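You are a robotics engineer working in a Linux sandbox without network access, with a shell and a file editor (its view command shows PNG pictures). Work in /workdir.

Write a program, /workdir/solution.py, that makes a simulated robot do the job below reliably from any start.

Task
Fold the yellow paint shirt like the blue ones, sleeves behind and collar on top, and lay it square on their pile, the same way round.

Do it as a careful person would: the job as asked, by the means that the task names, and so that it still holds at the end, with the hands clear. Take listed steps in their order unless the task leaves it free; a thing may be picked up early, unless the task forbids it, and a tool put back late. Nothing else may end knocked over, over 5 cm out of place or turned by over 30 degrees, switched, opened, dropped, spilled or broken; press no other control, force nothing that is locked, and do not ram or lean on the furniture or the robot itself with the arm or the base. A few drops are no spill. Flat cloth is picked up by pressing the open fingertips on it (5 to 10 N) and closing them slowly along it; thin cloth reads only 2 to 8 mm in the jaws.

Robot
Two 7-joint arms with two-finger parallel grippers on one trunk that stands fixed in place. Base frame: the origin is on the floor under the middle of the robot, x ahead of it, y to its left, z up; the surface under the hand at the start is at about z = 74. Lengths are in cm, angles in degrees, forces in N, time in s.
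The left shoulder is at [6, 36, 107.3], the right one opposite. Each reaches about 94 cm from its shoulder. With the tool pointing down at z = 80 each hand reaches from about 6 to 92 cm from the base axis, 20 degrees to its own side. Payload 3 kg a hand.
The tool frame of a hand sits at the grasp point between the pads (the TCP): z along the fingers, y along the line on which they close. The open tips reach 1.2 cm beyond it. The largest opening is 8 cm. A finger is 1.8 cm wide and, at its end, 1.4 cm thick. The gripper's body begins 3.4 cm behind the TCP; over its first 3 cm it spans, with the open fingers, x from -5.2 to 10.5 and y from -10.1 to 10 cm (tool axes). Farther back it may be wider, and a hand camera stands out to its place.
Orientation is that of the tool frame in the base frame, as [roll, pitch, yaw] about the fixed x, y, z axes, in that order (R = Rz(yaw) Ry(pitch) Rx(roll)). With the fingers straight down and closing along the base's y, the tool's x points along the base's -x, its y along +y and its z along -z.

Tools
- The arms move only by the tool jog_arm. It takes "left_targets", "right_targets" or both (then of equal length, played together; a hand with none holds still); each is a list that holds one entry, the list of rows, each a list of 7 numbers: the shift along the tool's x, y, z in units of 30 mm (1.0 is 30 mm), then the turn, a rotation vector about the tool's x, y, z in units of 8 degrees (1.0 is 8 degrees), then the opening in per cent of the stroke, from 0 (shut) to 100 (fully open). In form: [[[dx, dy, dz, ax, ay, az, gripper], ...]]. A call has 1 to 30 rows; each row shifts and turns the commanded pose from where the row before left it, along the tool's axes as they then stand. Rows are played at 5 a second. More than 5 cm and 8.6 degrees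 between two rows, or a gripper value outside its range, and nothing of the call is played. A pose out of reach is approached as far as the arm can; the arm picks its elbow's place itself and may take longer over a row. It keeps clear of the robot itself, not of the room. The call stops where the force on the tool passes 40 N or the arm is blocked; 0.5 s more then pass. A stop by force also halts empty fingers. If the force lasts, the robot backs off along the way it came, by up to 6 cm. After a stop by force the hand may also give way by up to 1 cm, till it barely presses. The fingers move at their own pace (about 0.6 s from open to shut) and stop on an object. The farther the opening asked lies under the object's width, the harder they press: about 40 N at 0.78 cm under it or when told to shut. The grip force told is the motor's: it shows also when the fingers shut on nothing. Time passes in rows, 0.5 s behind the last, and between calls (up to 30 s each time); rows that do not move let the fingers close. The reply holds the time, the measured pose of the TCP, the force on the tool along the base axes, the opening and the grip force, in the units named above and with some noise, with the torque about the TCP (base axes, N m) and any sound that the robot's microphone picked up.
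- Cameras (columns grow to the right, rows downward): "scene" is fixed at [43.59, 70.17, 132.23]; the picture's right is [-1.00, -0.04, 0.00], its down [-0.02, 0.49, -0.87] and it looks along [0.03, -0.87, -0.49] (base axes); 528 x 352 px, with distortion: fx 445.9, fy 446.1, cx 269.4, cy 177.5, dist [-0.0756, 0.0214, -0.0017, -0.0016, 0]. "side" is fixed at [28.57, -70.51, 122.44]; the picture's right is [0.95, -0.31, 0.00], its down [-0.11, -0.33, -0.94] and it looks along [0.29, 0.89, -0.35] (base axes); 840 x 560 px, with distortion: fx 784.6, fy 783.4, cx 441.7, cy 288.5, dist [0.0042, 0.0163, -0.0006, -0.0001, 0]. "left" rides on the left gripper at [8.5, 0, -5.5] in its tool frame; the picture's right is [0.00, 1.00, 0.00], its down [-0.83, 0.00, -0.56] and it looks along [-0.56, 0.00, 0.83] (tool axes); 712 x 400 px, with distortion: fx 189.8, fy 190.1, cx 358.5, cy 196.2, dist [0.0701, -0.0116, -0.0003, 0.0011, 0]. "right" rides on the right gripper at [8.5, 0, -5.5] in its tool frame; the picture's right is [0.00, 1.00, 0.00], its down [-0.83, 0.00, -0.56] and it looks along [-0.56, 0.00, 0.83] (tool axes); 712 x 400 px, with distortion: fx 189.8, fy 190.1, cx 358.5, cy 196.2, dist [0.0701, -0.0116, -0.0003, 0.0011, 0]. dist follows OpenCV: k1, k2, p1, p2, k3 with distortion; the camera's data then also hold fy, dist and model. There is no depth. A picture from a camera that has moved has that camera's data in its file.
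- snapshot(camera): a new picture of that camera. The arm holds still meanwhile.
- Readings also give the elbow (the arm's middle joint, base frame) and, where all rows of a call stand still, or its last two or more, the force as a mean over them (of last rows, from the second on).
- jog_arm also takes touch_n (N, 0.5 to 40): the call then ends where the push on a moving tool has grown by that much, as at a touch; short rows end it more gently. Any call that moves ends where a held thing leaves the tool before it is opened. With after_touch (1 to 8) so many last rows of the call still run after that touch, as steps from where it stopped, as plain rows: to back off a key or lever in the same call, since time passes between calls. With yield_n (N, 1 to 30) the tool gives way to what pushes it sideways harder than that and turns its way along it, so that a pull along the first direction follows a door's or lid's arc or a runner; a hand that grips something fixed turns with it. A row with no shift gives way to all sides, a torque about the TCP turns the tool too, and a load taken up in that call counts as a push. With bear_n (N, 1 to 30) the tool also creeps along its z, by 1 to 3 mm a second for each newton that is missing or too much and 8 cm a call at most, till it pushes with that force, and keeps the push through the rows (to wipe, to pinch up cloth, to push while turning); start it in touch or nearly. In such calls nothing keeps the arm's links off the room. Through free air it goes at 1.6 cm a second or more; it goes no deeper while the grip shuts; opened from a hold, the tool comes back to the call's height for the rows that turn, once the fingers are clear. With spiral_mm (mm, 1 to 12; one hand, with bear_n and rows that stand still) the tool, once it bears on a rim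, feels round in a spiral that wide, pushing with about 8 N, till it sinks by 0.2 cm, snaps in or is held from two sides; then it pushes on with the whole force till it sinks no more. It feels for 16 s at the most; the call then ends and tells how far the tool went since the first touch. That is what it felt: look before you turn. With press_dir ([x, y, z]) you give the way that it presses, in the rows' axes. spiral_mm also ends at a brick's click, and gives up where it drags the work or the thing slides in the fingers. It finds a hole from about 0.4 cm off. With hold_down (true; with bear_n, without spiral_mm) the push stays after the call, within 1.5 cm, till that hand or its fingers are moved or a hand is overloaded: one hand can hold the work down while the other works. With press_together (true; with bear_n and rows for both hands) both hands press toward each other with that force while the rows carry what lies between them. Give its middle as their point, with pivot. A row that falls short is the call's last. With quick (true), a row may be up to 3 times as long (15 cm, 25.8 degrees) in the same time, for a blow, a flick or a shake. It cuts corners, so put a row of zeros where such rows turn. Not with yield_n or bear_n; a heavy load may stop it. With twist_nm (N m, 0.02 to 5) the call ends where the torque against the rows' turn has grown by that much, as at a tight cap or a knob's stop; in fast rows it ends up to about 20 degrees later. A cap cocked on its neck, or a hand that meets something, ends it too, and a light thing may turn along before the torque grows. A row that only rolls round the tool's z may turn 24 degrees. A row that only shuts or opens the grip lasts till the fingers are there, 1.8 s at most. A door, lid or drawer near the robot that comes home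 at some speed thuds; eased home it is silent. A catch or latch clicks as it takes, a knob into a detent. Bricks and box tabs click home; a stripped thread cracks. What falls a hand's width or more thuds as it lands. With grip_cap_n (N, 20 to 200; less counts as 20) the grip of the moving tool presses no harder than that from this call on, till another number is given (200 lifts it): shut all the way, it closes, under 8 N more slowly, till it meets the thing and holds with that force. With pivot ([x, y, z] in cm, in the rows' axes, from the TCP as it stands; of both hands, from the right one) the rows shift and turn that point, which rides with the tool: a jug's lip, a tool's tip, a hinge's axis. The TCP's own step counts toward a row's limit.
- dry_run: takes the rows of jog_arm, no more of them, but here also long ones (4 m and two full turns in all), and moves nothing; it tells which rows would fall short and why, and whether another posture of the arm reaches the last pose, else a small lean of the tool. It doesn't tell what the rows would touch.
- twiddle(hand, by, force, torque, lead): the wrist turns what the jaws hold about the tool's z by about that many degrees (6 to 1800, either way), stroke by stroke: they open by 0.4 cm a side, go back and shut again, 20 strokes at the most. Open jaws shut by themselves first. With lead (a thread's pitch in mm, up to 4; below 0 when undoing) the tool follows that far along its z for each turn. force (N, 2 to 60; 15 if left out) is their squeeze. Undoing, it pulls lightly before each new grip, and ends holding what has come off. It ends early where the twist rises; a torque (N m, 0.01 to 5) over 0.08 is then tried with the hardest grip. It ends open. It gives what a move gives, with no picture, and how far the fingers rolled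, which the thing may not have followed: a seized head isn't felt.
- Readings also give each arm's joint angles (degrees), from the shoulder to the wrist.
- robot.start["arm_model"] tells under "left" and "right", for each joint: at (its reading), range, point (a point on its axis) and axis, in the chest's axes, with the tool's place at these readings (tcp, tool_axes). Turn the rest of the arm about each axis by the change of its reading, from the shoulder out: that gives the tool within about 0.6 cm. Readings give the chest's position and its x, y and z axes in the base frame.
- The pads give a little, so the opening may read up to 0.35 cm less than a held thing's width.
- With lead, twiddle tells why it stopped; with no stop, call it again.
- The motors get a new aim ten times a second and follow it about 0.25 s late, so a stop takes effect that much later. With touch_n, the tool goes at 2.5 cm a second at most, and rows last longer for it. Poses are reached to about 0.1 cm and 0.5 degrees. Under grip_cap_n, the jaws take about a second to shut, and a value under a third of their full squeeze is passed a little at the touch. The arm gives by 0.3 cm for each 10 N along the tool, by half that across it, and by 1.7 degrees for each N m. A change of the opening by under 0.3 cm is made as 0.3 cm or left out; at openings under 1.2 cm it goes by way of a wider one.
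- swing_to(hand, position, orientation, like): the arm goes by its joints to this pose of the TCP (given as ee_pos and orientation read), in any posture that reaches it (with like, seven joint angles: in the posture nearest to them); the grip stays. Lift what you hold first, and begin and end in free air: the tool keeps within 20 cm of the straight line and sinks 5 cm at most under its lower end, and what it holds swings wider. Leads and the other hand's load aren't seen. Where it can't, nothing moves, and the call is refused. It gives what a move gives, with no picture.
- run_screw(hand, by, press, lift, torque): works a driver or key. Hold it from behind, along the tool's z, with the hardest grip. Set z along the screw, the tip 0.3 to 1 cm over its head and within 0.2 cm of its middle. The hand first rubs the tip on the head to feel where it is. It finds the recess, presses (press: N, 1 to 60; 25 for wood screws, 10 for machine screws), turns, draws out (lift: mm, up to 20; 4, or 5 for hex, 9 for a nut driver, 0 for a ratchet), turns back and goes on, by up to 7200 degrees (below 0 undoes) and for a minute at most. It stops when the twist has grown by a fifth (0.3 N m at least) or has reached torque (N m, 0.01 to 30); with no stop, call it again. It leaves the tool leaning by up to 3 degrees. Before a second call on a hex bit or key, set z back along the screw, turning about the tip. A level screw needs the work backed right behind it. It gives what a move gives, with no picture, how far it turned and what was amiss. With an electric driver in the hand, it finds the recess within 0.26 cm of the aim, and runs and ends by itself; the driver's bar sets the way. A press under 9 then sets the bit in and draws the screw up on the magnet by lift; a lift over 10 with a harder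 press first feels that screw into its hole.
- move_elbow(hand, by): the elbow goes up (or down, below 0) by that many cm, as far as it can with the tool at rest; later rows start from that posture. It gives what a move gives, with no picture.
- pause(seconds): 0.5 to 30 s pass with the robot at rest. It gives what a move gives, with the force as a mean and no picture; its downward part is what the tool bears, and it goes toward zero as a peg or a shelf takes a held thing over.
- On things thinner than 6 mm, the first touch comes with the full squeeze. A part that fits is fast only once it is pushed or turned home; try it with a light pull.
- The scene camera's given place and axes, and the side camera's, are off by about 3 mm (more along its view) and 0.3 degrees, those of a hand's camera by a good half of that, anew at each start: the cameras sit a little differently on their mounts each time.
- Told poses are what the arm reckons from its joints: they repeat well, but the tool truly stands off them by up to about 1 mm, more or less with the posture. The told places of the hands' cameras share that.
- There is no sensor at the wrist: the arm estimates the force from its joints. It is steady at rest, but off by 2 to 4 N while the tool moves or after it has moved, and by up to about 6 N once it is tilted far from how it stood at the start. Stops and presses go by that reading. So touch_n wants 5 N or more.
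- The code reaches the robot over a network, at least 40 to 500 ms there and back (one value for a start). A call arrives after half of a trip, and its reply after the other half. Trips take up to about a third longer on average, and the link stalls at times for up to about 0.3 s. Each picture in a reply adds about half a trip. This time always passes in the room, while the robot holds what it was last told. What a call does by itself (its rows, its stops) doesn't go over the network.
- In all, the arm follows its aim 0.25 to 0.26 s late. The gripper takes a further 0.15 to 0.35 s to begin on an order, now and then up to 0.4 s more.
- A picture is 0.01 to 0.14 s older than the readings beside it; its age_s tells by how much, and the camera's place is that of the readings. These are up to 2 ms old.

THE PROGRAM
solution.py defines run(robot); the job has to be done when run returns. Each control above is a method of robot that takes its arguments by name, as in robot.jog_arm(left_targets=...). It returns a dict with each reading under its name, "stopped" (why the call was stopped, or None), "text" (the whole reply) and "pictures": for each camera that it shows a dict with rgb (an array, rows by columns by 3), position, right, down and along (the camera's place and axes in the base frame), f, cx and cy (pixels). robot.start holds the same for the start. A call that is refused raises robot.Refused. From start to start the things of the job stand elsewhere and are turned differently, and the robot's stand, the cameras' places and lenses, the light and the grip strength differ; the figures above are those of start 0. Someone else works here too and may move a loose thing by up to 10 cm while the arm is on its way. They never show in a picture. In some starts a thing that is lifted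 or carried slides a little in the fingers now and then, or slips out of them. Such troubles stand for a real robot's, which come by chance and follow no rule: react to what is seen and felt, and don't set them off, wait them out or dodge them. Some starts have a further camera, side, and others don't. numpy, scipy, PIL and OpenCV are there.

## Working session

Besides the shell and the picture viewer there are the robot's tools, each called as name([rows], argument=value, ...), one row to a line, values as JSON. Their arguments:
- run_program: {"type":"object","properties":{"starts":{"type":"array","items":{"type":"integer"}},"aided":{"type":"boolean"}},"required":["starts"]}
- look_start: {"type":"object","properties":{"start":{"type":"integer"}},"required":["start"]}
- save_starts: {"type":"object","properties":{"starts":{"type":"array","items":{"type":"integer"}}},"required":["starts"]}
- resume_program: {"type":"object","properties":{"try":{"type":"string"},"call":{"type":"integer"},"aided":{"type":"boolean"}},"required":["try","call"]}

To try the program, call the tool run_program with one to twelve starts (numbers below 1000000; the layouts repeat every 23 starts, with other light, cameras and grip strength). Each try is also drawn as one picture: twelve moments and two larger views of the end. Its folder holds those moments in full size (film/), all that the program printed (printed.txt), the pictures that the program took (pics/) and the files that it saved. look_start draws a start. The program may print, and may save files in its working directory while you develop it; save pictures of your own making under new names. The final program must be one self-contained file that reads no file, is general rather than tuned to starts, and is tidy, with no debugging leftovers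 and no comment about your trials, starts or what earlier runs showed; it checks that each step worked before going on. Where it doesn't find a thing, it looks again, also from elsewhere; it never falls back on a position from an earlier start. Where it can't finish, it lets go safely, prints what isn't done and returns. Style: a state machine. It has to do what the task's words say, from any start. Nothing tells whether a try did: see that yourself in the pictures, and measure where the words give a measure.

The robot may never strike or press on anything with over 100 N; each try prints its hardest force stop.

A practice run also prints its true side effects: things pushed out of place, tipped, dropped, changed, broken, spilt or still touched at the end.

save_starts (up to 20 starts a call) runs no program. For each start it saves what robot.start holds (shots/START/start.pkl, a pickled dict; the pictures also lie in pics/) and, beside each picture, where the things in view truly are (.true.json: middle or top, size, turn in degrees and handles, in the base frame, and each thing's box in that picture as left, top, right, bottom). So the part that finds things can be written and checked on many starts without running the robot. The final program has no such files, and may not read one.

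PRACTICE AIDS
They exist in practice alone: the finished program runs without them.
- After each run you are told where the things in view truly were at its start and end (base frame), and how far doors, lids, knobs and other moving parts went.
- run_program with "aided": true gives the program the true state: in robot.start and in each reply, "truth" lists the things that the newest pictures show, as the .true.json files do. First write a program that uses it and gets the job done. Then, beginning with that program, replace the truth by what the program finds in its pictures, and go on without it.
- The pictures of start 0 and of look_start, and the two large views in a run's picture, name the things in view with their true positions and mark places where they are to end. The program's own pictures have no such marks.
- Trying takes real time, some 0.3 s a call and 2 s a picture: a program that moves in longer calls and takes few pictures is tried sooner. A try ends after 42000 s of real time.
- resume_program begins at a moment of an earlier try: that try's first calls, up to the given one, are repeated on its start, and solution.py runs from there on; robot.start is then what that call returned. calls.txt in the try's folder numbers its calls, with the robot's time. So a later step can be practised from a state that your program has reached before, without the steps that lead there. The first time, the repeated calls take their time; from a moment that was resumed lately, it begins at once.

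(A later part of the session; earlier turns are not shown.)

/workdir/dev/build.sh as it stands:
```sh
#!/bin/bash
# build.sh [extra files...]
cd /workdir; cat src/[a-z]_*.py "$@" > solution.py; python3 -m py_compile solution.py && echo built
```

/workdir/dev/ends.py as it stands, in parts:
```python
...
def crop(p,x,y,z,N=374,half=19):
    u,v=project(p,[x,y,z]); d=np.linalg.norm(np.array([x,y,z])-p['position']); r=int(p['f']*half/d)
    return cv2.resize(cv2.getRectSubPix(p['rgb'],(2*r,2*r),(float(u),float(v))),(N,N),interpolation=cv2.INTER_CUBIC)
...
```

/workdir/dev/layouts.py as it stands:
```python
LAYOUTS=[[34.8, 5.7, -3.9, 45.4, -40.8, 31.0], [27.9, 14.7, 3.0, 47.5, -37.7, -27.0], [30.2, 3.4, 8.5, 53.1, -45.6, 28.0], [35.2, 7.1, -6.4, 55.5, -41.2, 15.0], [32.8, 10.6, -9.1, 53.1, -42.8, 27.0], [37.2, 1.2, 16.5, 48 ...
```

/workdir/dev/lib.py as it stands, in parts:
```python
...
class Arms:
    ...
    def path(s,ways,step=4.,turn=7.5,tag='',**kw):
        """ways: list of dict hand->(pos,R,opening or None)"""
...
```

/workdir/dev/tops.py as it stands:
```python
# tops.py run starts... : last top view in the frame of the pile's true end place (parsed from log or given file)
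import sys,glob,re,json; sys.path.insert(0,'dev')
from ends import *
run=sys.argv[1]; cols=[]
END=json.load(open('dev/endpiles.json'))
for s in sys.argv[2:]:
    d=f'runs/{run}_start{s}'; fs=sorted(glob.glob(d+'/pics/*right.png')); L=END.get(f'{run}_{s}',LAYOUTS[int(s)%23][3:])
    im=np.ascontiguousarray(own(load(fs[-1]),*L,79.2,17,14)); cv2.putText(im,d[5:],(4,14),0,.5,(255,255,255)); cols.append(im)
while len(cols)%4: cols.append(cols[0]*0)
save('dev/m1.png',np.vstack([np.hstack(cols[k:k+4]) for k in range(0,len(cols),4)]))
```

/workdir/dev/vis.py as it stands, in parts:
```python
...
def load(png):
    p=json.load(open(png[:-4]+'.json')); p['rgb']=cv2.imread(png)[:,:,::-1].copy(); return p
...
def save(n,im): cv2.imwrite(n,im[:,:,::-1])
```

run_program(starts=[11500,11502,11504,11505,11509,11510,11511,11512,11513,11516,11519,11522], aided=true)

```text
start 11500: the program ran to its end; ended at 76 s after 39 calls; force stops 0; side effects: none; picture: runs/033_start11500/film.png
truly, at the start (base frame, cm): yellow paint shirt middle [57.9, 4.1, 74.2], its own corners (two of the hem, then the upper outer ends) [[35.9, 22.3, 74.2], [33.7, -11.0, 74.2], [67.6, -21.9, 74.3], [71.1, 28.5, 74.3]], the middle of its top edge [78.1, 2.7, 74.2], 100% lying open; folded blue paint shirt middle [45.4, -40.8, 77.1], turned -59.0 degrees; folded blue paint shirt middle [45.9, -40.3, 75.0], turned -61.0 degrees
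truly, at the end (base frame, cm): yellow paint shirt middle [45.1, -41.1, 79.7], its own corners (two of the hem, then the upper outer ends) [[51.1, -37.3, 79.0], [51.7, -38.9, 78.8], [50.0, -37.8, 78.5], [52.5, -43.2, 80.9]], the middle of its top edge [53.2, -33.9, 78.3], 27% lying open; folded blue paint shirt middle [45.4, -40.8, 77.1], turned -59.0 degrees; folded blue paint shirt middle [45.9, -40.3, 75.0], turned -61.0 degrees
truly, parts that move: door lever turns from 0 (shut) to 40 (open) degrees: -0 at the start, -0 to -0 on the way, -0 at the end
The folded shirt measures 21.5 by 17.9 cm at (45.4, -40.8) at 31.9 degrees; the pile is at (45.5, -41.0) at 29.4 degrees.
Done: the yellow shirt lies folded on the pile.

start 11502: the program ran to its end; ended at 70 s after 36 calls; force stops 0; side effects: none; picture: runs/033_start11502/film.png
truly, at the start (base frame, cm): yellow paint shirt middle [53.1, 6.8, 74.2], its own corners (two of the hem, then the upper outer ends) [[27.8, 19.9, 74.2], [32.6, -13.0, 74.2], [68.1, -16.5, 74.3], [60.8, 33.4, 74.3]], the middle of its top edge [73.2, 9.8, 74.2], 100% lying open; folded blue paint shirt middle [53.1, -45.6, 77.1], turned -62.0 degrees; folded blue paint shirt middle [53.8, -45.1, 75.0], turned -64.0 degrees
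truly, at the end (base frame, cm): yellow paint shirt middle [53.0, -45.9, 79.7], its own corners (two of the hem, then the upper outer ends) [[57.5, -41.1, 79.2], [57.9, -43.6, 79.0], [57.2, -43.5, 78.8], [60.5, -48.4, 80.7]], the middle of its top edge [63.9, -40.9, 78.0], 27% lying open; folded blue paint shirt middle [53.1, -45.6, 77.1], turned -62.0 degrees; folded blue paint shirt middle [53.8, -45.1, 75.0], turned -64.0 degrees
The folded shirt measures 21.4 by 17.6 cm at (53.5, -45.7) at 27.5 degrees; the pile is at (53.2, -45.3) at 27.5 degrees.
Done: the yellow shirt lies folded on the pile.

start 11504: the program ran to its end; ended at 96 s after 39 calls; force stops 0; side effects: none; picture: runs/033_start11504/film.png
truly, at the start (base frame, cm): yellow paint shirt middle [55.7, 6.9, 74.2], its own corners (two of the hem, then the upper outer ends) [[35.4, 27.0, 74.2], [30.2, -5.9, 74.2], [63.1, -19.8, 74.3], [71.0, 30.0, 74.3]], the middle of its top edge [75.7, 3.7, 74.2], 100% lying open; folded blue paint shirt middle [53.1, -42.8, 77.1], turned -63.0 degrees; folded blue paint shirt middle [53.7, -42.3, 75.0], turned -66.0 degrees
truly, at the end (base frame, cm): yellow paint shirt middle [52.5, -43.1, 79.8], its own corners (two of the hem, then the upper outer ends) [[58.6, -36.7, 79.0], [58.2, -43.0, 79.4], [57.8, -42.5, 78.7], [59.4, -45.2, 81.1]], the middle of its top edge [62.9, -37.1, 78.3], 27% lying open; folded blue paint shirt middle [53.1, -42.8, 77.1], turned -63.0 degrees; folded blue paint shirt middle [53.7, -42.3, 75.0], turned -66.0 degrees
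truly, parts that move: door lever turns from 0 (shut) to 40 (open) degrees: -0 at the start, -0 to -0 on the way, -0 at the end
The folded shirt measures 22.1 by 18.1 cm at (53.2, -42.7) at 30.4 degrees; the pile is at (53.0, -42.8) at 26.4 degrees.
Done: the yellow shirt lies folded on the pile.

start 11505: the program ran to its end; ended at 78 s after 39 calls; force stops 0; side effects: none; picture: runs/033_start11505/film.png
truly, at the start (base frame, cm): yellow paint shirt middle [59.4, 7.8, 74.2], its own corners (two of the hem, then the upper outer ends) [[32.5, 17.2, 74.2], [41.9, -14.8, 74.2], [77.6, -13.2, 74.3], [63.2, 35.2, 74.3]], the middle of its top edge [78.8, 13.5, 74.2], 100% lying open; folded blue paint shirt middle [48.1, -35.0, 77.1], turned -117.0 degrees; folded blue paint shirt middle [49.0, -34.6, 75.0], turned -119.0 degrees
truly, at the end (base frame, cm): yellow paint shirt middle [47.0, -34.9, 79.7], its own corners (two of the hem, then the upper outer ends) [[55.1, -37.2, 78.8], [52.0, -40.0, 79.8], [50.5, -38.3, 79.3], [49.9, -41.5, 80.7]], the middle of its top edge [57.2, -40.0, 78.3], 27% lying open; folded blue paint shirt middle [48.1, -35.0, 77.1], turned -117.0 degrees; folded blue paint shirt middle [49.0, -34.6, 75.0], turned -119.0 degrees
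The folded shirt measures 21.7 by 18.2 cm at (48.0, -35.3) at -29.7 degrees; the pile is at (48.4, -34.9) at -26.2 degrees.
Done: the yellow shirt lies folded on the pile.

start 11509: the program ran to its end; ended at 72 s after 37 calls; force stops 0; side effects: none; picture: runs/033_start11509/film.png
truly, at the start (base frame, cm): yellow paint shirt middle [56.3, 12.5, 74.2], its own corners (two of the hem, then the upper outer ends) [[40.0, 35.9, 74.2], [28.9, 4.5, 74.2], [58.7, -15.1, 74.3], [75.5, 32.5, 74.3]], the middle of its top edge [75.4, 5.8, 74.2], 100% lying open; folded blue paint shirt middle [47.5, -37.7, 77.1], turned -90.0 degrees; folded blue paint shirt middle [48.5, -37.4, 75.0], turned -92.0 degrees
truly, at the end (base frame, cm): yellow paint shirt middle [46.7, -38.0, 79.7], its own corners (two of the hem, then the upper outer ends) [[54.4, -36.4, 78.9], [52.5, -39.6, 78.7], [52.2, -40.3, 80.0], [51.0, -43.6, 81.2]], the middle of its top edge [58.4, -38.2, 78.3], 27% lying open; folded blue paint shirt middle [47.5, -37.7, 77.1], turned -90.0 degrees; folded blue paint shirt middle [48.5, -37.4, 75.0], turned -92.0 degrees
The folded shirt measures 21.6 by 17.7 cm at (47.9, -38.0) at 0.3 degrees; the pile is at (47.8, -37.3) at 2.8 degrees.
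Done: the yellow shirt lies folded on the pile.

start 11510: the program ran to its end; ended at 79 s after 40 calls; force stops 0; side effects: none; picture: runs/033_start11510/film.png
truly, at the start (base frame, cm): yellow paint shirt middle [51.3, -7.8, 74.2], its own corners (two of the hem, then the upper outer ends) [[28.6, 9.4, 74.2], [27.7, -23.8, 74.2], [62.1, -33.3, 74.3], [63.4, 17.1, 74.3]], the middle of its top edge [71.6, -8.3, 74.2], 100% lying open; folded blue paint shirt middle [43.3, -48.7, 77.1], turned -95.0 degrees; folded blue paint shirt middle [44.3, -48.9, 75.0], turned -98.0 degrees
truly, at the end (base frame, cm): yellow paint shirt middle [42.6, -48.9, 79.8], its own corners (two of the hem, then the upper outer ends) [[48.7, -48.5, 78.3], [48.2, -51.0, 78.7], [48.9, -50.1, 79.1], [47.1, -55.3, 80.9]], the middle of its top edge [53.3, -48.7, 78.3], 27% lying open; folded blue paint shirt middle [43.2, -48.7, 77.1], turned -95.0 degrees; folded blue paint shirt middle [44.3, -48.9, 75.0], turned -98.0 degrees
The folded shirt measures 21.7 by 17.7 cm at (43.2, -48.9) at -4.6 degrees; the pile is at (43.5, -48.5) at -4.1 degrees.
Done: the yellow shirt lies folded on the pile.

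start 11511: the program ran to its end; ended at 84 s after 40 calls; force stops 0; side effects: none; picture: runs/033_start11511/film.png
truly, at the start (base frame, cm): yellow paint shirt middle [54.7, 6.6, 74.2], its own corners (two of the hem, then the upper outer ends) [[35.6, 27.8, 74.2], [28.5, -4.7, 74.2], [60.5, -20.5, 74.3], [71.3, 28.8, 74.3]], the middle of its top edge [74.5, 2.3, 74.2], 100% lying open; folded blue paint shirt middle [50.0, -44.2, 77.1], turned -100.0 degrees; folded blue paint shirt middle [51.0, -44.4, 75.0], turned -102.0 degrees
truly, at the end (base frame, cm): yellow paint shirt middle [49.4, -44.2, 79.7], its own corners (two of the hem, then the upper outer ends) [[56.5, -42.5, 79.5], [54.2, -48.7, 79.1], [52.8, -45.8, 78.2], [53.9, -50.5, 80.8]], the middle of its top edge [60.8, -45.5, 78.3], 28% lying open; folded blue paint shirt middle [50.0, -44.2, 77.1], turned -100.0 degrees; folded blue paint shirt middle [51.0, -44.4, 75.0], turned -102.0 degrees
truly, parts that move: door lever turns from 0 (shut) to 40 (open) degrees: -0 at the start, -0 to -0 on the way, -0 at the end
The folded shirt measures 22.1 by 18.1 cm at (49.8, -44.1) at -11.5 degrees; the pile is at (49.9, -44.1) at -10.5 degrees.
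Done: the yellow shirt lies folded on the pile.

start 11512: the program ran to its end; ended at 86 s after 39 calls; force stops 0; side effects: none; picture: runs/033_start11512/film.png
truly, at the start (base frame, cm): yellow paint shirt middle [53.8, 3.7, 74.2], its own corners (two of the hem, then the upper outer ends) [[32.3, 22.4, 74.2], [29.2, -10.7, 74.2], [62.9, -22.5, 74.3], [67.6, 27.7, 74.3]], the middle of its top edge [74.0, 1.8, 74.2], 100% lying open; folded blue paint shirt middle [45.1, -36.7, 77.1], turned -100.0 degrees; folded blue paint shirt middle [46.1, -37.0, 75.0], turned -103.0 degrees
truly, at the end (base frame, cm): yellow paint shirt middle [44.2, -36.5, 79.7], its own corners (two of the hem, then the upper outer ends) [[54.4, -35.2, 79.0], [48.5, -40.5, 78.9], [49.0, -40.0, 79.0], [47.7, -42.9, 81.2]], the middle of its top edge [56.0, -38.1, 78.3], 27% lying open; folded blue paint shirt middle [45.1, -36.7, 77.1], turned -100.0 degrees; folded blue paint shirt middle [46.1, -37.0, 75.0], turned -103.0 degrees
The folded shirt measures 22.0 by 17.7 cm at (44.7, -36.7) at -8.6 degrees; the pile is at (45.0, -36.6) at -10.6 degrees.
Done: the yellow shirt lies folded on the pile.

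start 11513: the program ran to its end; ended at 70 s after 36 calls; force stops 0; side effects: none; picture: runs/033_start11513/film.png
truly, at the start (base frame, cm): yellow paint shirt middle [52.2, 3.5, 74.2], its own corners (two of the hem, then the upper outer ends) [[28.5, 19.4, 74.2], [29.6, -13.8, 74.2], [64.5, -21.3, 74.3], [62.9, 29.1, 74.3]], the middle of its top edge [72.5, 4.2, 74.2], 100% lying open; folded blue paint shirt middle [51.4, -38.4, 77.1], turned -89.0 degrees; folded blue paint shirt middle [52.4, -38.1, 75.0], turned -92.0 degrees
truly, at the end (base frame, cm): yellow paint shirt middle [50.7, -38.1, 79.6], its own corners (two of the hem, then the upper outer ends) [[57.6, -36.4, 78.6], [57.1, -40.5, 79.2], [55.6, -40.0, 78.7], [55.9, -42.8, 81.2]], the middle of its top edge [62.4, -37.0, 78.3], 28% lying open; folded blue paint shirt middle [51.4, -38.4, 77.1], turned -89.0 degrees; folded blue paint shirt middle [52.4, -38.1, 75.0], turned -92.0 degrees
The folded shirt measures 21.8 by 18.3 cm at (51.0, -37.9) at 5.4 degrees; the pile is at (51.4, -38.3) at 1.9 degrees.
Done: the yellow shirt lies folded on the pile.

start 11516: the program ran to its end; ended at 72 s after 36 calls; force stops 0; side effects: none; picture: runs/033_start11516/film.png
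truly, at the start (base frame, cm): yellow paint shirt middle [50.7, 1.7, 74.2], its own corners (two of the hem, then the upper outer ends) [[27.0, 17.6, 74.2], [28.1, -15.7, 74.2], [63.0, -23.1, 74.3], [60.9, 27.1, 74.3]], the middle of its top edge [70.9, 2.4, 74.2], 100% lying open; folded blue paint shirt middle [53.8, -41.3, 77.1], turned -64.0 degrees; folded blue paint shirt middle [54.5, -40.7, 75.0], turned -67.0 degrees
truly, at the end (base frame, cm): yellow paint shirt middle [53.6, -41.6, 79.6], its own corners (two of the hem, then the upper outer ends) [[59.2, -35.3, 78.6], [59.5, -40.3, 79.7], [58.2, -39.8, 79.2], [60.9, -44.4, 80.4]], the middle of its top edge [64.5, -36.8, 78.1], 28% lying open; folded blue paint shirt middle [53.8, -41.3, 77.1], turned -64.0 degrees; folded blue paint shirt middle [54.5, -40.7, 75.0], turned -67.0 degrees
The folded shirt measures 21.8 by 18.3 cm at (53.9, -41.6) at 22.0 degrees; the pile is at (53.7, -41.4) at 25.5 degrees.
Done: the yellow shirt lies folded on the pile.

start 11519: the program ran to its end; ended at 86 s after 39 calls; force stops 0; side effects: none; picture: runs/033_start11519/film.png
truly, at the start (base frame, cm): yellow paint shirt middle [57.3, 11.0, 74.2], its own corners (two of the hem, then the upper outer ends) [[33.4, 26.6, 74.2], [35.0, -6.7, 74.2], [70.0, -13.6, 74.3], [67.6, 36.8, 74.3]], the middle of its top edge [77.6, 12.0, 74.2], 100% lying open; folded blue paint shirt middle [52.8, -39.5, 77.1], turned -108.0 degrees; folded blue paint shirt middle [53.7, -39.3, 75.0], turned -110.0 degrees
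truly, at the end (base frame, cm): yellow paint shirt middle [52.2, -39.5, 79.6], its own corners (two of the hem, then the upper outer ends) [[58.9, -39.6, 79.2], [58.4, -42.0, 79.2], [57.4, -39.6, 78.2], [56.0, -46.3, 80.1]], the middle of its top edge [63.9, -43.1, 78.0], 28% lying open; folded blue paint shirt middle [52.8, -39.5, 77.1], turned -108.0 degrees; folded blue paint shirt middle [53.7, -39.3, 75.0], turned -110.0 degrees
The folded shirt measures 22.6 by 18.7 cm at (53.2, -39.8) at -19.8 degrees; the pile is at (53.0, -39.4) at -17.8 degrees.
Done: the yellow shirt lies folded on the pile.

start 11522: the program ran to its end; ended at 84 s after 39 calls; force stops 0; side effects: none; picture: runs/033_start11522/film.png
truly, at the start (base frame, cm): yellow paint shirt middle [57.1, 7.4, 74.2], its own corners (two of the hem, then the upper outer ends) [[31.2, 19.3, 74.2], [37.6, -13.4, 74.2], [73.3, -15.1, 74.3], [63.4, 34.4, 74.3]], the middle of its top edge [77.0, 11.4, 74.2], 100% lying open; folded blue paint shirt middle [51.5, -39.3, 77.1], turned -110.0 degrees; folded blue paint shirt middle [52.4, -38.9, 75.0], turned -113.0 degrees
truly, at the end (base frame, cm): yellow paint shirt middle [50.4, -39.1, 79.8], its own corners (two of the hem, then the upper outer ends) [[58.3, -38.9, 78.4], [55.5, -41.7, 78.9], [54.2, -40.4, 79.2], [52.9, -45.9, 81.0]], the middle of its top edge [61.1, -43.6, 78.3], 27% lying open; folded blue paint shirt middle [51.5, -39.3, 77.1], turned -110.0 degrees; folded blue paint shirt middle [52.4, -38.9, 75.0], turned -113.0 degrees
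truly, parts that move: door lever turns from 0 (shut) to 40 (open) degrees: -0 at the start, -0 to -0 on the way, -0 at the end
The folded shirt measures 21.6 by 17.5 cm at (51.2, -39.7) at -21.7 degrees; the pile is at (51.7, -39.4) at -21.2 degrees.
Done: the yellow shirt lies folded on the pile.
```

```bash
cd /workdir && python3 dev/meas.py '033_*'; python3 dev/neck.py 033;  python3 dev/tops.py 033 11500 11502 11504 11505 11509 11510 11511 11512 11513 11516 11519 11522; grep -h '> find_packet 4' runs/033*/log.txt
```

```text
033_start11500    L0  size 22.3 x 18.6  fold w 17.1 shoulder w 18.6 skew  1.0 worst edge 0.4 fill 0.97  edges near/right/far/left [ 0.4  0.2 -0.2 -0.1]
033_start11502    L2  size 22.1 x 18.2  fold w 17.4 shoulder w 18.2 skew -1.5 worst edge 0.9 fill 0.99  edges near/right/far/left [ 0.9  0.   0.1 -0.7]
033_start11504    L4  size 23.0 x 19.2  fold w 18.0 shoulder w 18.8 skew  1.0 worst edge 0.4 fill 0.97  edges near/right/far/left [0.3 0.  0.4 0.3]
033_start11505    L5  size 22.9 x 18.9  fold w 17.3 shoulder w 18.9 skew -1.5 worst edge 0.4 fill 0.97  edges near/right/far/left [ 0.3 -0.4  0.3 -0.4]
033_start11509    L9  size 22.4 x 18.2  fold w 17.7 shoulder w 17.9 skew -1.0 worst edge 0.8 fill 0.98  edges near/right/far/left [ 0.8  0.1  0.4 -0.6]
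033_start11510    L10 size 22.6 x 18.2  fold w 16.8 shoulder w 18.2 skew  0.0 worst edge 0.5 fill 0.97  edges near/right/far/left [ 0.2  0.2 -0.  -0.5]
033_start11511    L11 size 23.1 x 18.9  fold w 17.8 shoulder w 18.8 skew  0.5 worst edge 0.3 fill 0.97  edges near/right/far/left [-0.3 -0.  -0.1 -0.1]
033_start11512    L12 size 23.0 x 18.4  fold w 17.8 shoulder w 18.2 skew  1.5 worst edge 0.3 fill 0.98  edges near/right/far/left [-0.2  0.2 -0.1 -0.3]
033_start11513    L13 size 22.7 x 19.0  fold w 17.8 shoulder w 18.5 skew  4.5 worst edge 0.7 fill 0.98  edges near/right/far/left [-0.1  0.7 -0.3  0.7]
033_start11516    L16 size 22.8 x 19.2  fold w 17.4 shoulder w 19.2 skew -2.5 worst edge 0.9 fill 0.97  edges near/right/far/left [ 0.2 -0.9  0.1 -0.6]
033_start11519    L19 size 23.8 x 19.7  fold w 17.3 shoulder w 19.7 skew -1.0 worst edge 1.1 fill 0.95  edges near/right/far/left [ 0.2 -0.9  1.1 -0.1]
033_start11522    L22 size 22.8 x 18.2  fold w 17.9 shoulder w 17.6 skew -1.5 worst edge 0.7 fill 0.98  edges near/right/far/left [ 0.1  0.1 -0.  -0.7]
mean [22.8  18.71 17.51 18.54 -0.04  0.63  0.97] sd [0.42 0.48 0.34 0.54 1.82 0.26 0.01]
033_start11500  L0    strip h  1.0 neck  0.8 print  0.4 hem -0.3 | pile h  31.0 est  0.3 aim -3.5 | skew  0.9 v  0.0 neck/packet  1.7 neck/pile  1.9 centre -0.1 hem -0.8
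033_start11502  L2    strip h  2.0 neck -0.2 print -0.0 hem  0.1 | pile h  28.0 est -0.3 aim -0.6 | skew -0.5 v -0.3 neck/packet -0.5 neck/pile -0.9 centre -0.2 hem  0.7
033_start11504  L4    strip h  1.0 neck  0.2 print  0.1 hem  0.1 | pile h  27.0 est -0.4 aim -0.8 | skew  3.4 v  0.0 neck/packet -0.1 neck/pile  0.6 centre  0.0 hem  0.2
033_start11505  L5    strip h  0.0 neck  0.5 print -0.2 hem -0.1 | pile h -27.0 est  0.6 aim  1.1 | skew -2.7 v -0.3 neck/packet  0.5 neck/pile -0.3 centre -0.4 hem -0.7
033_start11509  L9    strip h  2.0 neck -0.2 print  0.1 hem  0.4 | pile h   0.0 est  1.9 aim  3.8 | skew  0.3 v -0.3 neck/packet -0.3 neck/pile -0.5 centre -0.3 hem -0.3
033_start11510  L10   strip h  2.0 neck  0.6 print  0.3 hem -0.3 | pile h  -5.0 est  0.4 aim  1.4 | skew  0.4 v -0.2 neck/packet  1.0 neck/pile  0.9 centre -0.3 hem -0.6
033_start11511  L11   strip h  2.0 neck  0.0 print  0.1 hem  0.4 | pile h -10.0 est  0.2 aim -1.1 | skew -1.5 v  0.1 neck/packet  0.8 neck/pile  0.6 centre -0.1 hem -0.4
033_start11512  L12   strip h  1.5 neck  0.6 print  0.5 hem  0.2 | pile h -10.0 est -0.8 aim -0.4 | skew  1.4 v -0.1 neck/packet  0.3 neck/pile  0.5 centre  0.0 hem -0.0
033_start11513  L13   strip h  0.0 neck  0.6 print  0.2 hem -0.3 | pile h   1.0 est  0.4 aim  1.3 | skew  4.4 v  0.5 neck/packet -0.2 neck/pile  1.2 centre  0.3 hem -0.2
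033_start11516  L16   strip h  2.0 neck  0.9 print  0.3 hem  1.3 | pile h  26.0 est -0.7 aim -0.4 | skew -4.0 v -0.3 neck/packet  0.5 neck/pile -0.6 centre -0.2 hem  0.7
033_start11519  L19   strip h  1.5 neck -0.3 print -0.1 hem  0.0 | pile h -18.0 est  0.3 aim  0.0 | skew -1.8 v -0.2 neck/packet  0.5 neck/pile  0.0 centre -0.2 hem  0.6
033_start11522  L22   strip h  2.5 neck -0.3 print -0.0 hem  0.4 | pile h -20.0 est -0.6 aim -1.8 | skew -1.7 v -0.5 neck/packet  0.0 neck/pile -0.8 centre -0.2 hem  0.9
[ 1.46  0.27  0.14  0.16  1.92  0.11 -0.08 -0.12 -0.13  0.36  0.21 -0.13  0.01]
[ 0.78  0.44  0.2   0.41 19.97  0.71  1.76  2.34  0.25  0.6   0.84  0.18  0.58]
   > find_packet 43.4 by 18.1 cm at (52.0, 15.6) at 1.0 degrees fill 1.00 print 102 [6.9 0.4]
   > find_packet 43.5 by 18.2 cm at (52.1, 15.7) at 2.0 degrees fill 0.99 print 106 [ 7. -0.]
   > find_packet 43.4 by 18.0 cm at (51.7, 15.6) at 1.0 degrees fill 0.99 print 104 [6.8 0.1]
   > find_packet 43.6 by 17.5 cm at (51.8, 15.9) at 0.0 degrees fill 0.99 print 90 [ 6.8 -0.2]
   > find_packet 43.2 by 17.8 cm at (51.7, 15.8) at 2.0 degrees fill 0.99 print 100 [6.8 0.1]
   > find_packet 42.8 by 17.7 cm at (51.9, 15.7) at 2.0 degrees fill 0.99 print 102 [6.9 0.3]
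   > find_packet 43.4 by 18.3 cm at (51.8, 15.4) at 2.0 degrees fill 0.99 print 110 [7.  0.1]
   > find_packet 43.5 by 18.3 cm at (52.2, 15.5) at 1.5 degrees fill 0.99 print 103 [7.  0.5]
   > find_packet 43.1 by 18.5 cm at (51.8, 15.4) at 0.0 degrees fill 0.99 print 108 [7.  0.2]
   > find_packet 43.3 by 17.5 cm at (52.2, 15.2) at 2.0 degrees fill 1.00 print 99 [6.9 0.3]
   > find_packet 43.7 by 17.8 cm at (51.9, 15.9) at 1.5 degrees fill 1.00 print 102 [ 6.8 -0.1]
   > find_packet 43.2 by 18.1 cm at (51.9, 15.6) at 2.5 degrees fill 0.99 print 106 [ 6.9 -0. ]
```

View /workdir/dev/m1.png

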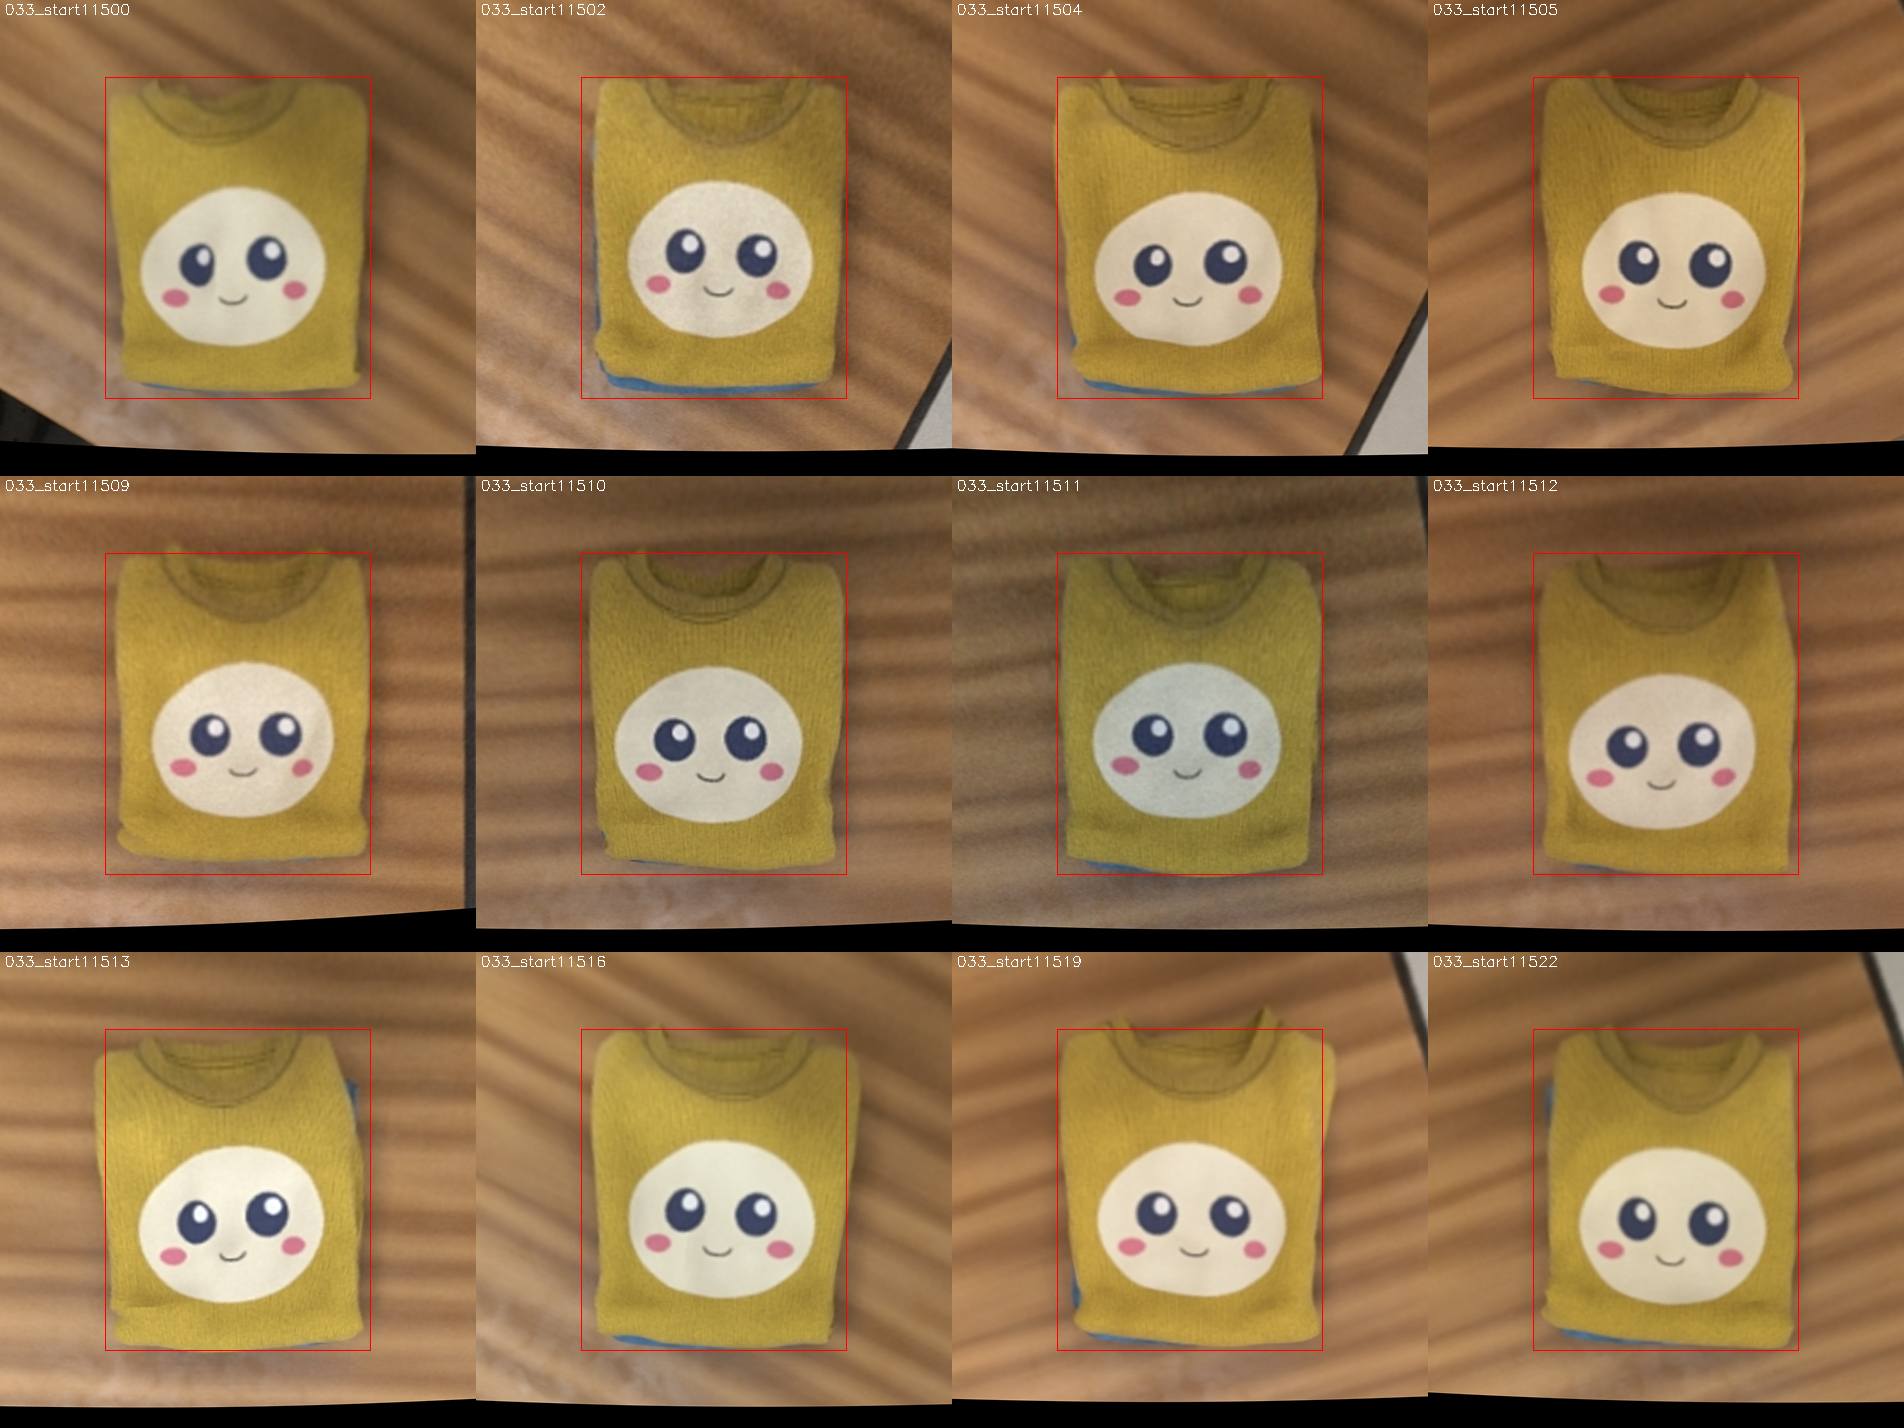

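```bash
cd /workdir && ls runs/033_start11500/film; for d in runs/033_*; do grep ' T ' $d/log.txt | tail -1 | grep -o 'top_z=[0-9.]*'; done | tr '\n' ' '; python3 - <<'EOF'
import sys,glob,json; sys.path.insert(0,'dev')
from vis import load
import numpy as np, cv2
from PIL import Image
exec(open('dev/layouts.py').read())
ims=[]
for d in sorted(glob.glob('runs/033_*')):
    fs=sorted(glob.glob(d+'/pics/*side.png'))
    if len(fs)<2: continue
    p=load(fs[-1]); L=LAYOUTS[int(d.split('start')[1])%23]
    r=np.array([L[3],L[4],78])-p['position']; z=r@p['along']; c=p['cx']+p['f']*(r@p['right'])/z; w=p['cy']+p['f']*(r@p['down'])/z
    im=Image.fromarray(p['rgb']).crop((int(c-260),int(w-190),int(c+260),int(w+190))); ims.append(im)
print(len(ims))
m=Image.new('RGB',(520*3,380*((len(ims)+2)//3)))
for i,x in enumerate(ims): m.paste(x,(520*(i%3),380*(i//3)))
m.save('dev/m2.png')
EOF
```

```text
00_0s.png
01_8s.png
02_21s.png
03_33s.png
04_39s.png
05_45s.png
06_51s.png
07_57s.png
08_62s.png
09_72s.png
10_76s.png
11_76s.png
top_z=82.2 top_z=82.2 top_z=82.2 top_z=82.0 top_z=82.0 top_z=82.2 top_z=82.1 top_z=82.2 top_z=82.0 top_z=81.7 top_z=81.8 top_z=82.3 12
```

View /workdir/runs/033_start11511/film.png

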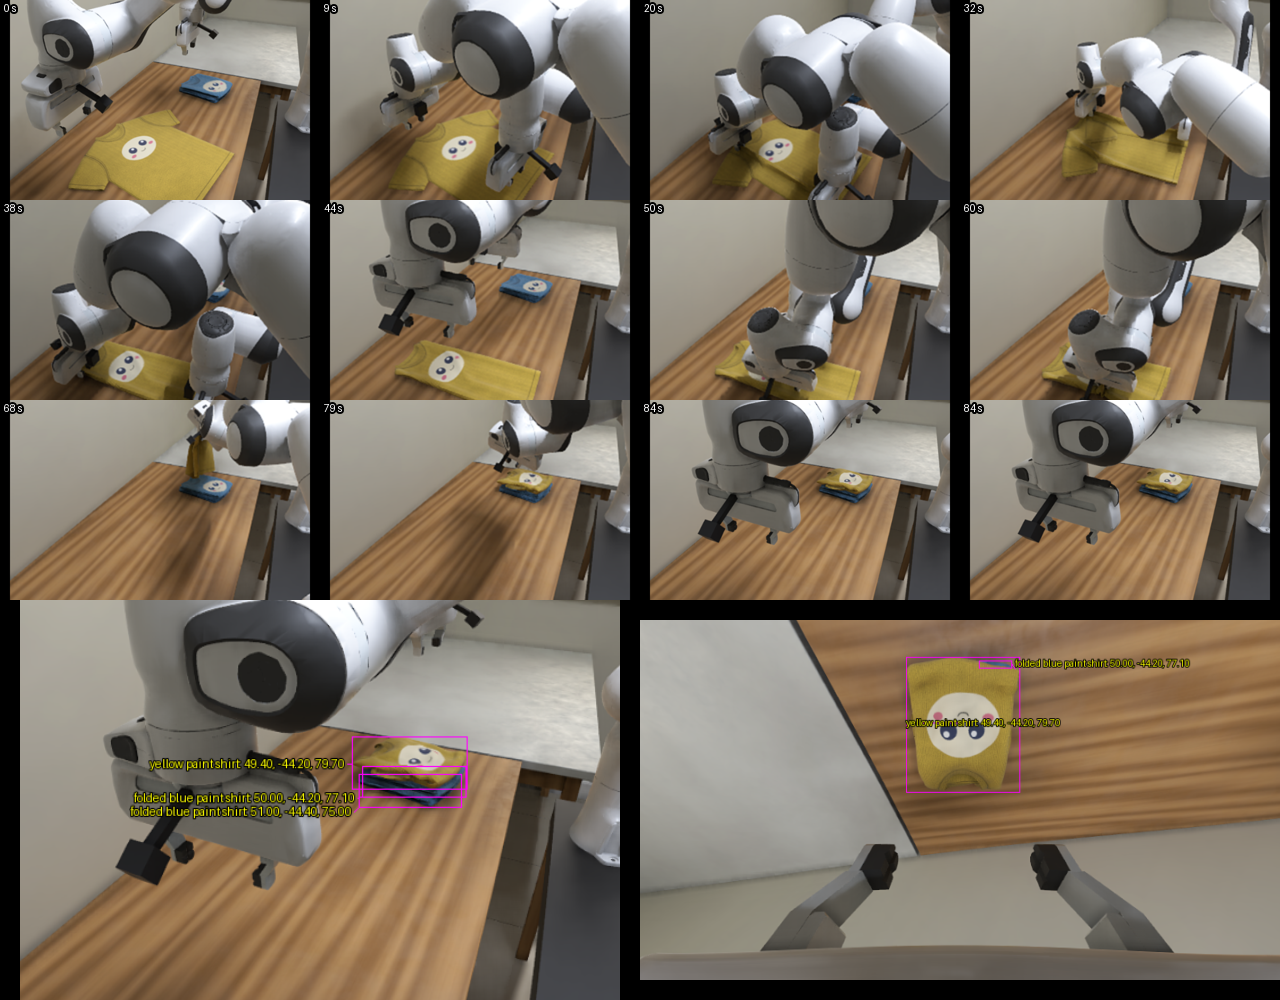

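```bash
cd /workdir && python3 - <<'EOF'
import sys,glob,json; sys.path.insert(0,'dev')
from vis import load
import numpy as np, cv2
from PIL import Image
exec(open('dev/layouts.py').read())
ims=[]
for d in sorted(glob.glob('runs/033_*')):
    fs=sorted(glob.glob(d+'/pics/*scene.png'))
    p=load(fs[-1]); L=LAYOUTS[int(d.split('start')[1])%23]
    r=np.array([L[3],L[4],78])-p['position']; z=r@p['along']; c=p['cx']+p['f']*(r@p['right'])/z; w=p['cy']+p['f']*(r@p['down'])/z
    im=Image.fromarray(p['rgb']).crop((int(c-60),int(w-40),int(c+60),int(w+40))).resize((480,320),Image.LANCZOS); ims.append(im)
m=Image.new('RGB',(480*4,320*3))
for i,x in enumerate(ims): m.paste(x,(480*(i%4),320*(i//4)))
m.save('dev/m2.png')
EOF
```

```text
(no output)
```

View /workdir/dev/m2.png

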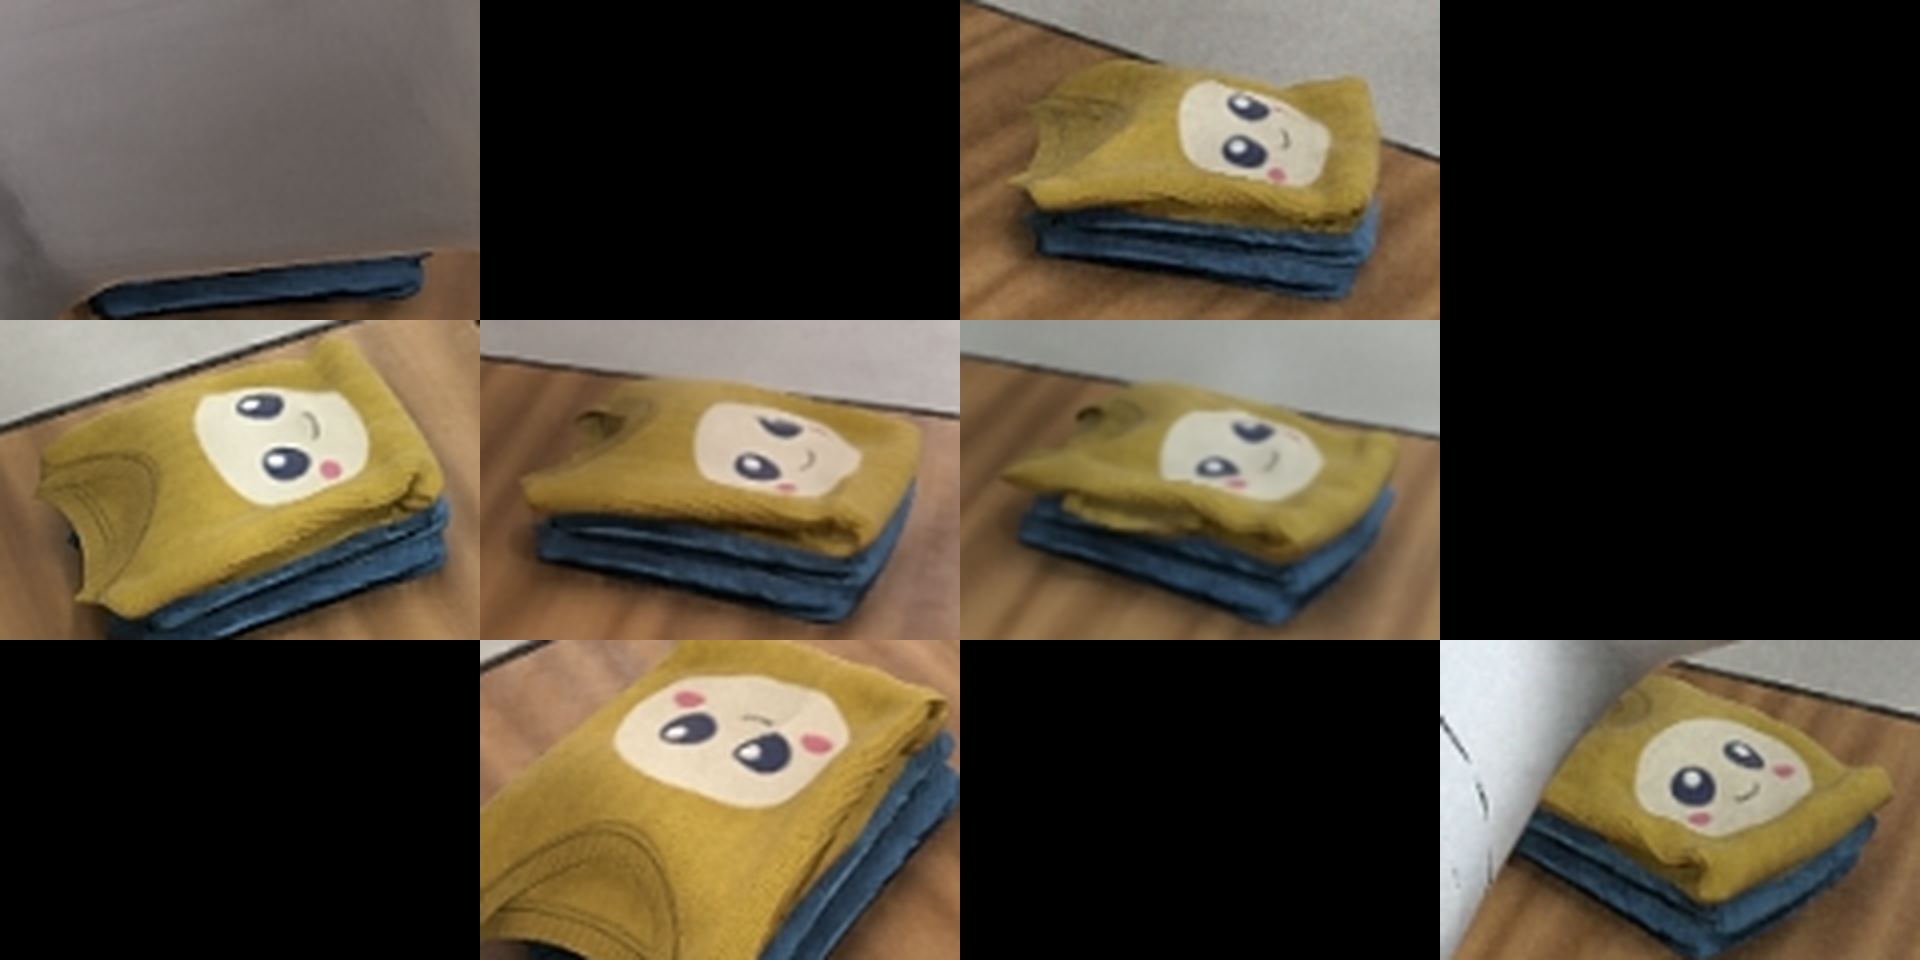

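```bash
cd /workdir && cp -r src dev/src_033 && dev/build.sh && awk 'length>110{print FILENAME":"FNR": "length": "$0}' src/*.py; python3 -m pyflakes solution.py 2>&1 | head; python3 - <<'EOF'
import re,ast
s=open('/workdir/solution.py').read(); t=ast.parse(s)
names=set()
for n in ast.walk(t):
    if isinstance(n,(ast.FunctionDef,ast.ClassDef)): names.add(n.name)
    if isinstance(n,ast.Name) and isinstance(n.ctx,ast.Store): names.add(n.id)
    if isinstance(n,ast.Attribute) and isinstance(n.ctx,ast.Store): names.add(n.attr)
print([n for n in names if len(re.findall(r'\b'+n+r'\b',s))<2])
EOF
```

```text
built
src/e_job.py:66: 113:         self.arms.move({h: (place.at(0, 17 * SIDE[h], TABLE + 30), leaning(place, h, 0, 0), 100) for h in HANDS})
src/e_job.py:186: 111:                      "right": (np.array([42, -10, 98]), down(line.heading), 50)}, along_side(line, TABLE + 12))
src/e_job.py:198: 111:         """Let the left side fall behind, draw the shirt out face down and turn it back over the right side."""
src/e_job.py:210: 115:         self.arms.move(held(far - 7, 9.5), turned_back(6, 9.5), turned_back(1, 4.2), turned_back(0, 2.6), step=2.2)
src/e_job.py:271: 121:         self.arms.move(*self.over_pile(LOOKING if shown > 0.3 else (LOOKING[0] - 4 * self.aims, 30, 30)), step=3, turn=6)
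src/e_job.py:281: 112:         self.arms.move({"left": (np.array([pile.x, pile.y + 24, PILE_TOP + 20]), leaning(pile, "left", 15, 25)),
python3.13: No module named pyflakes
['run']
```

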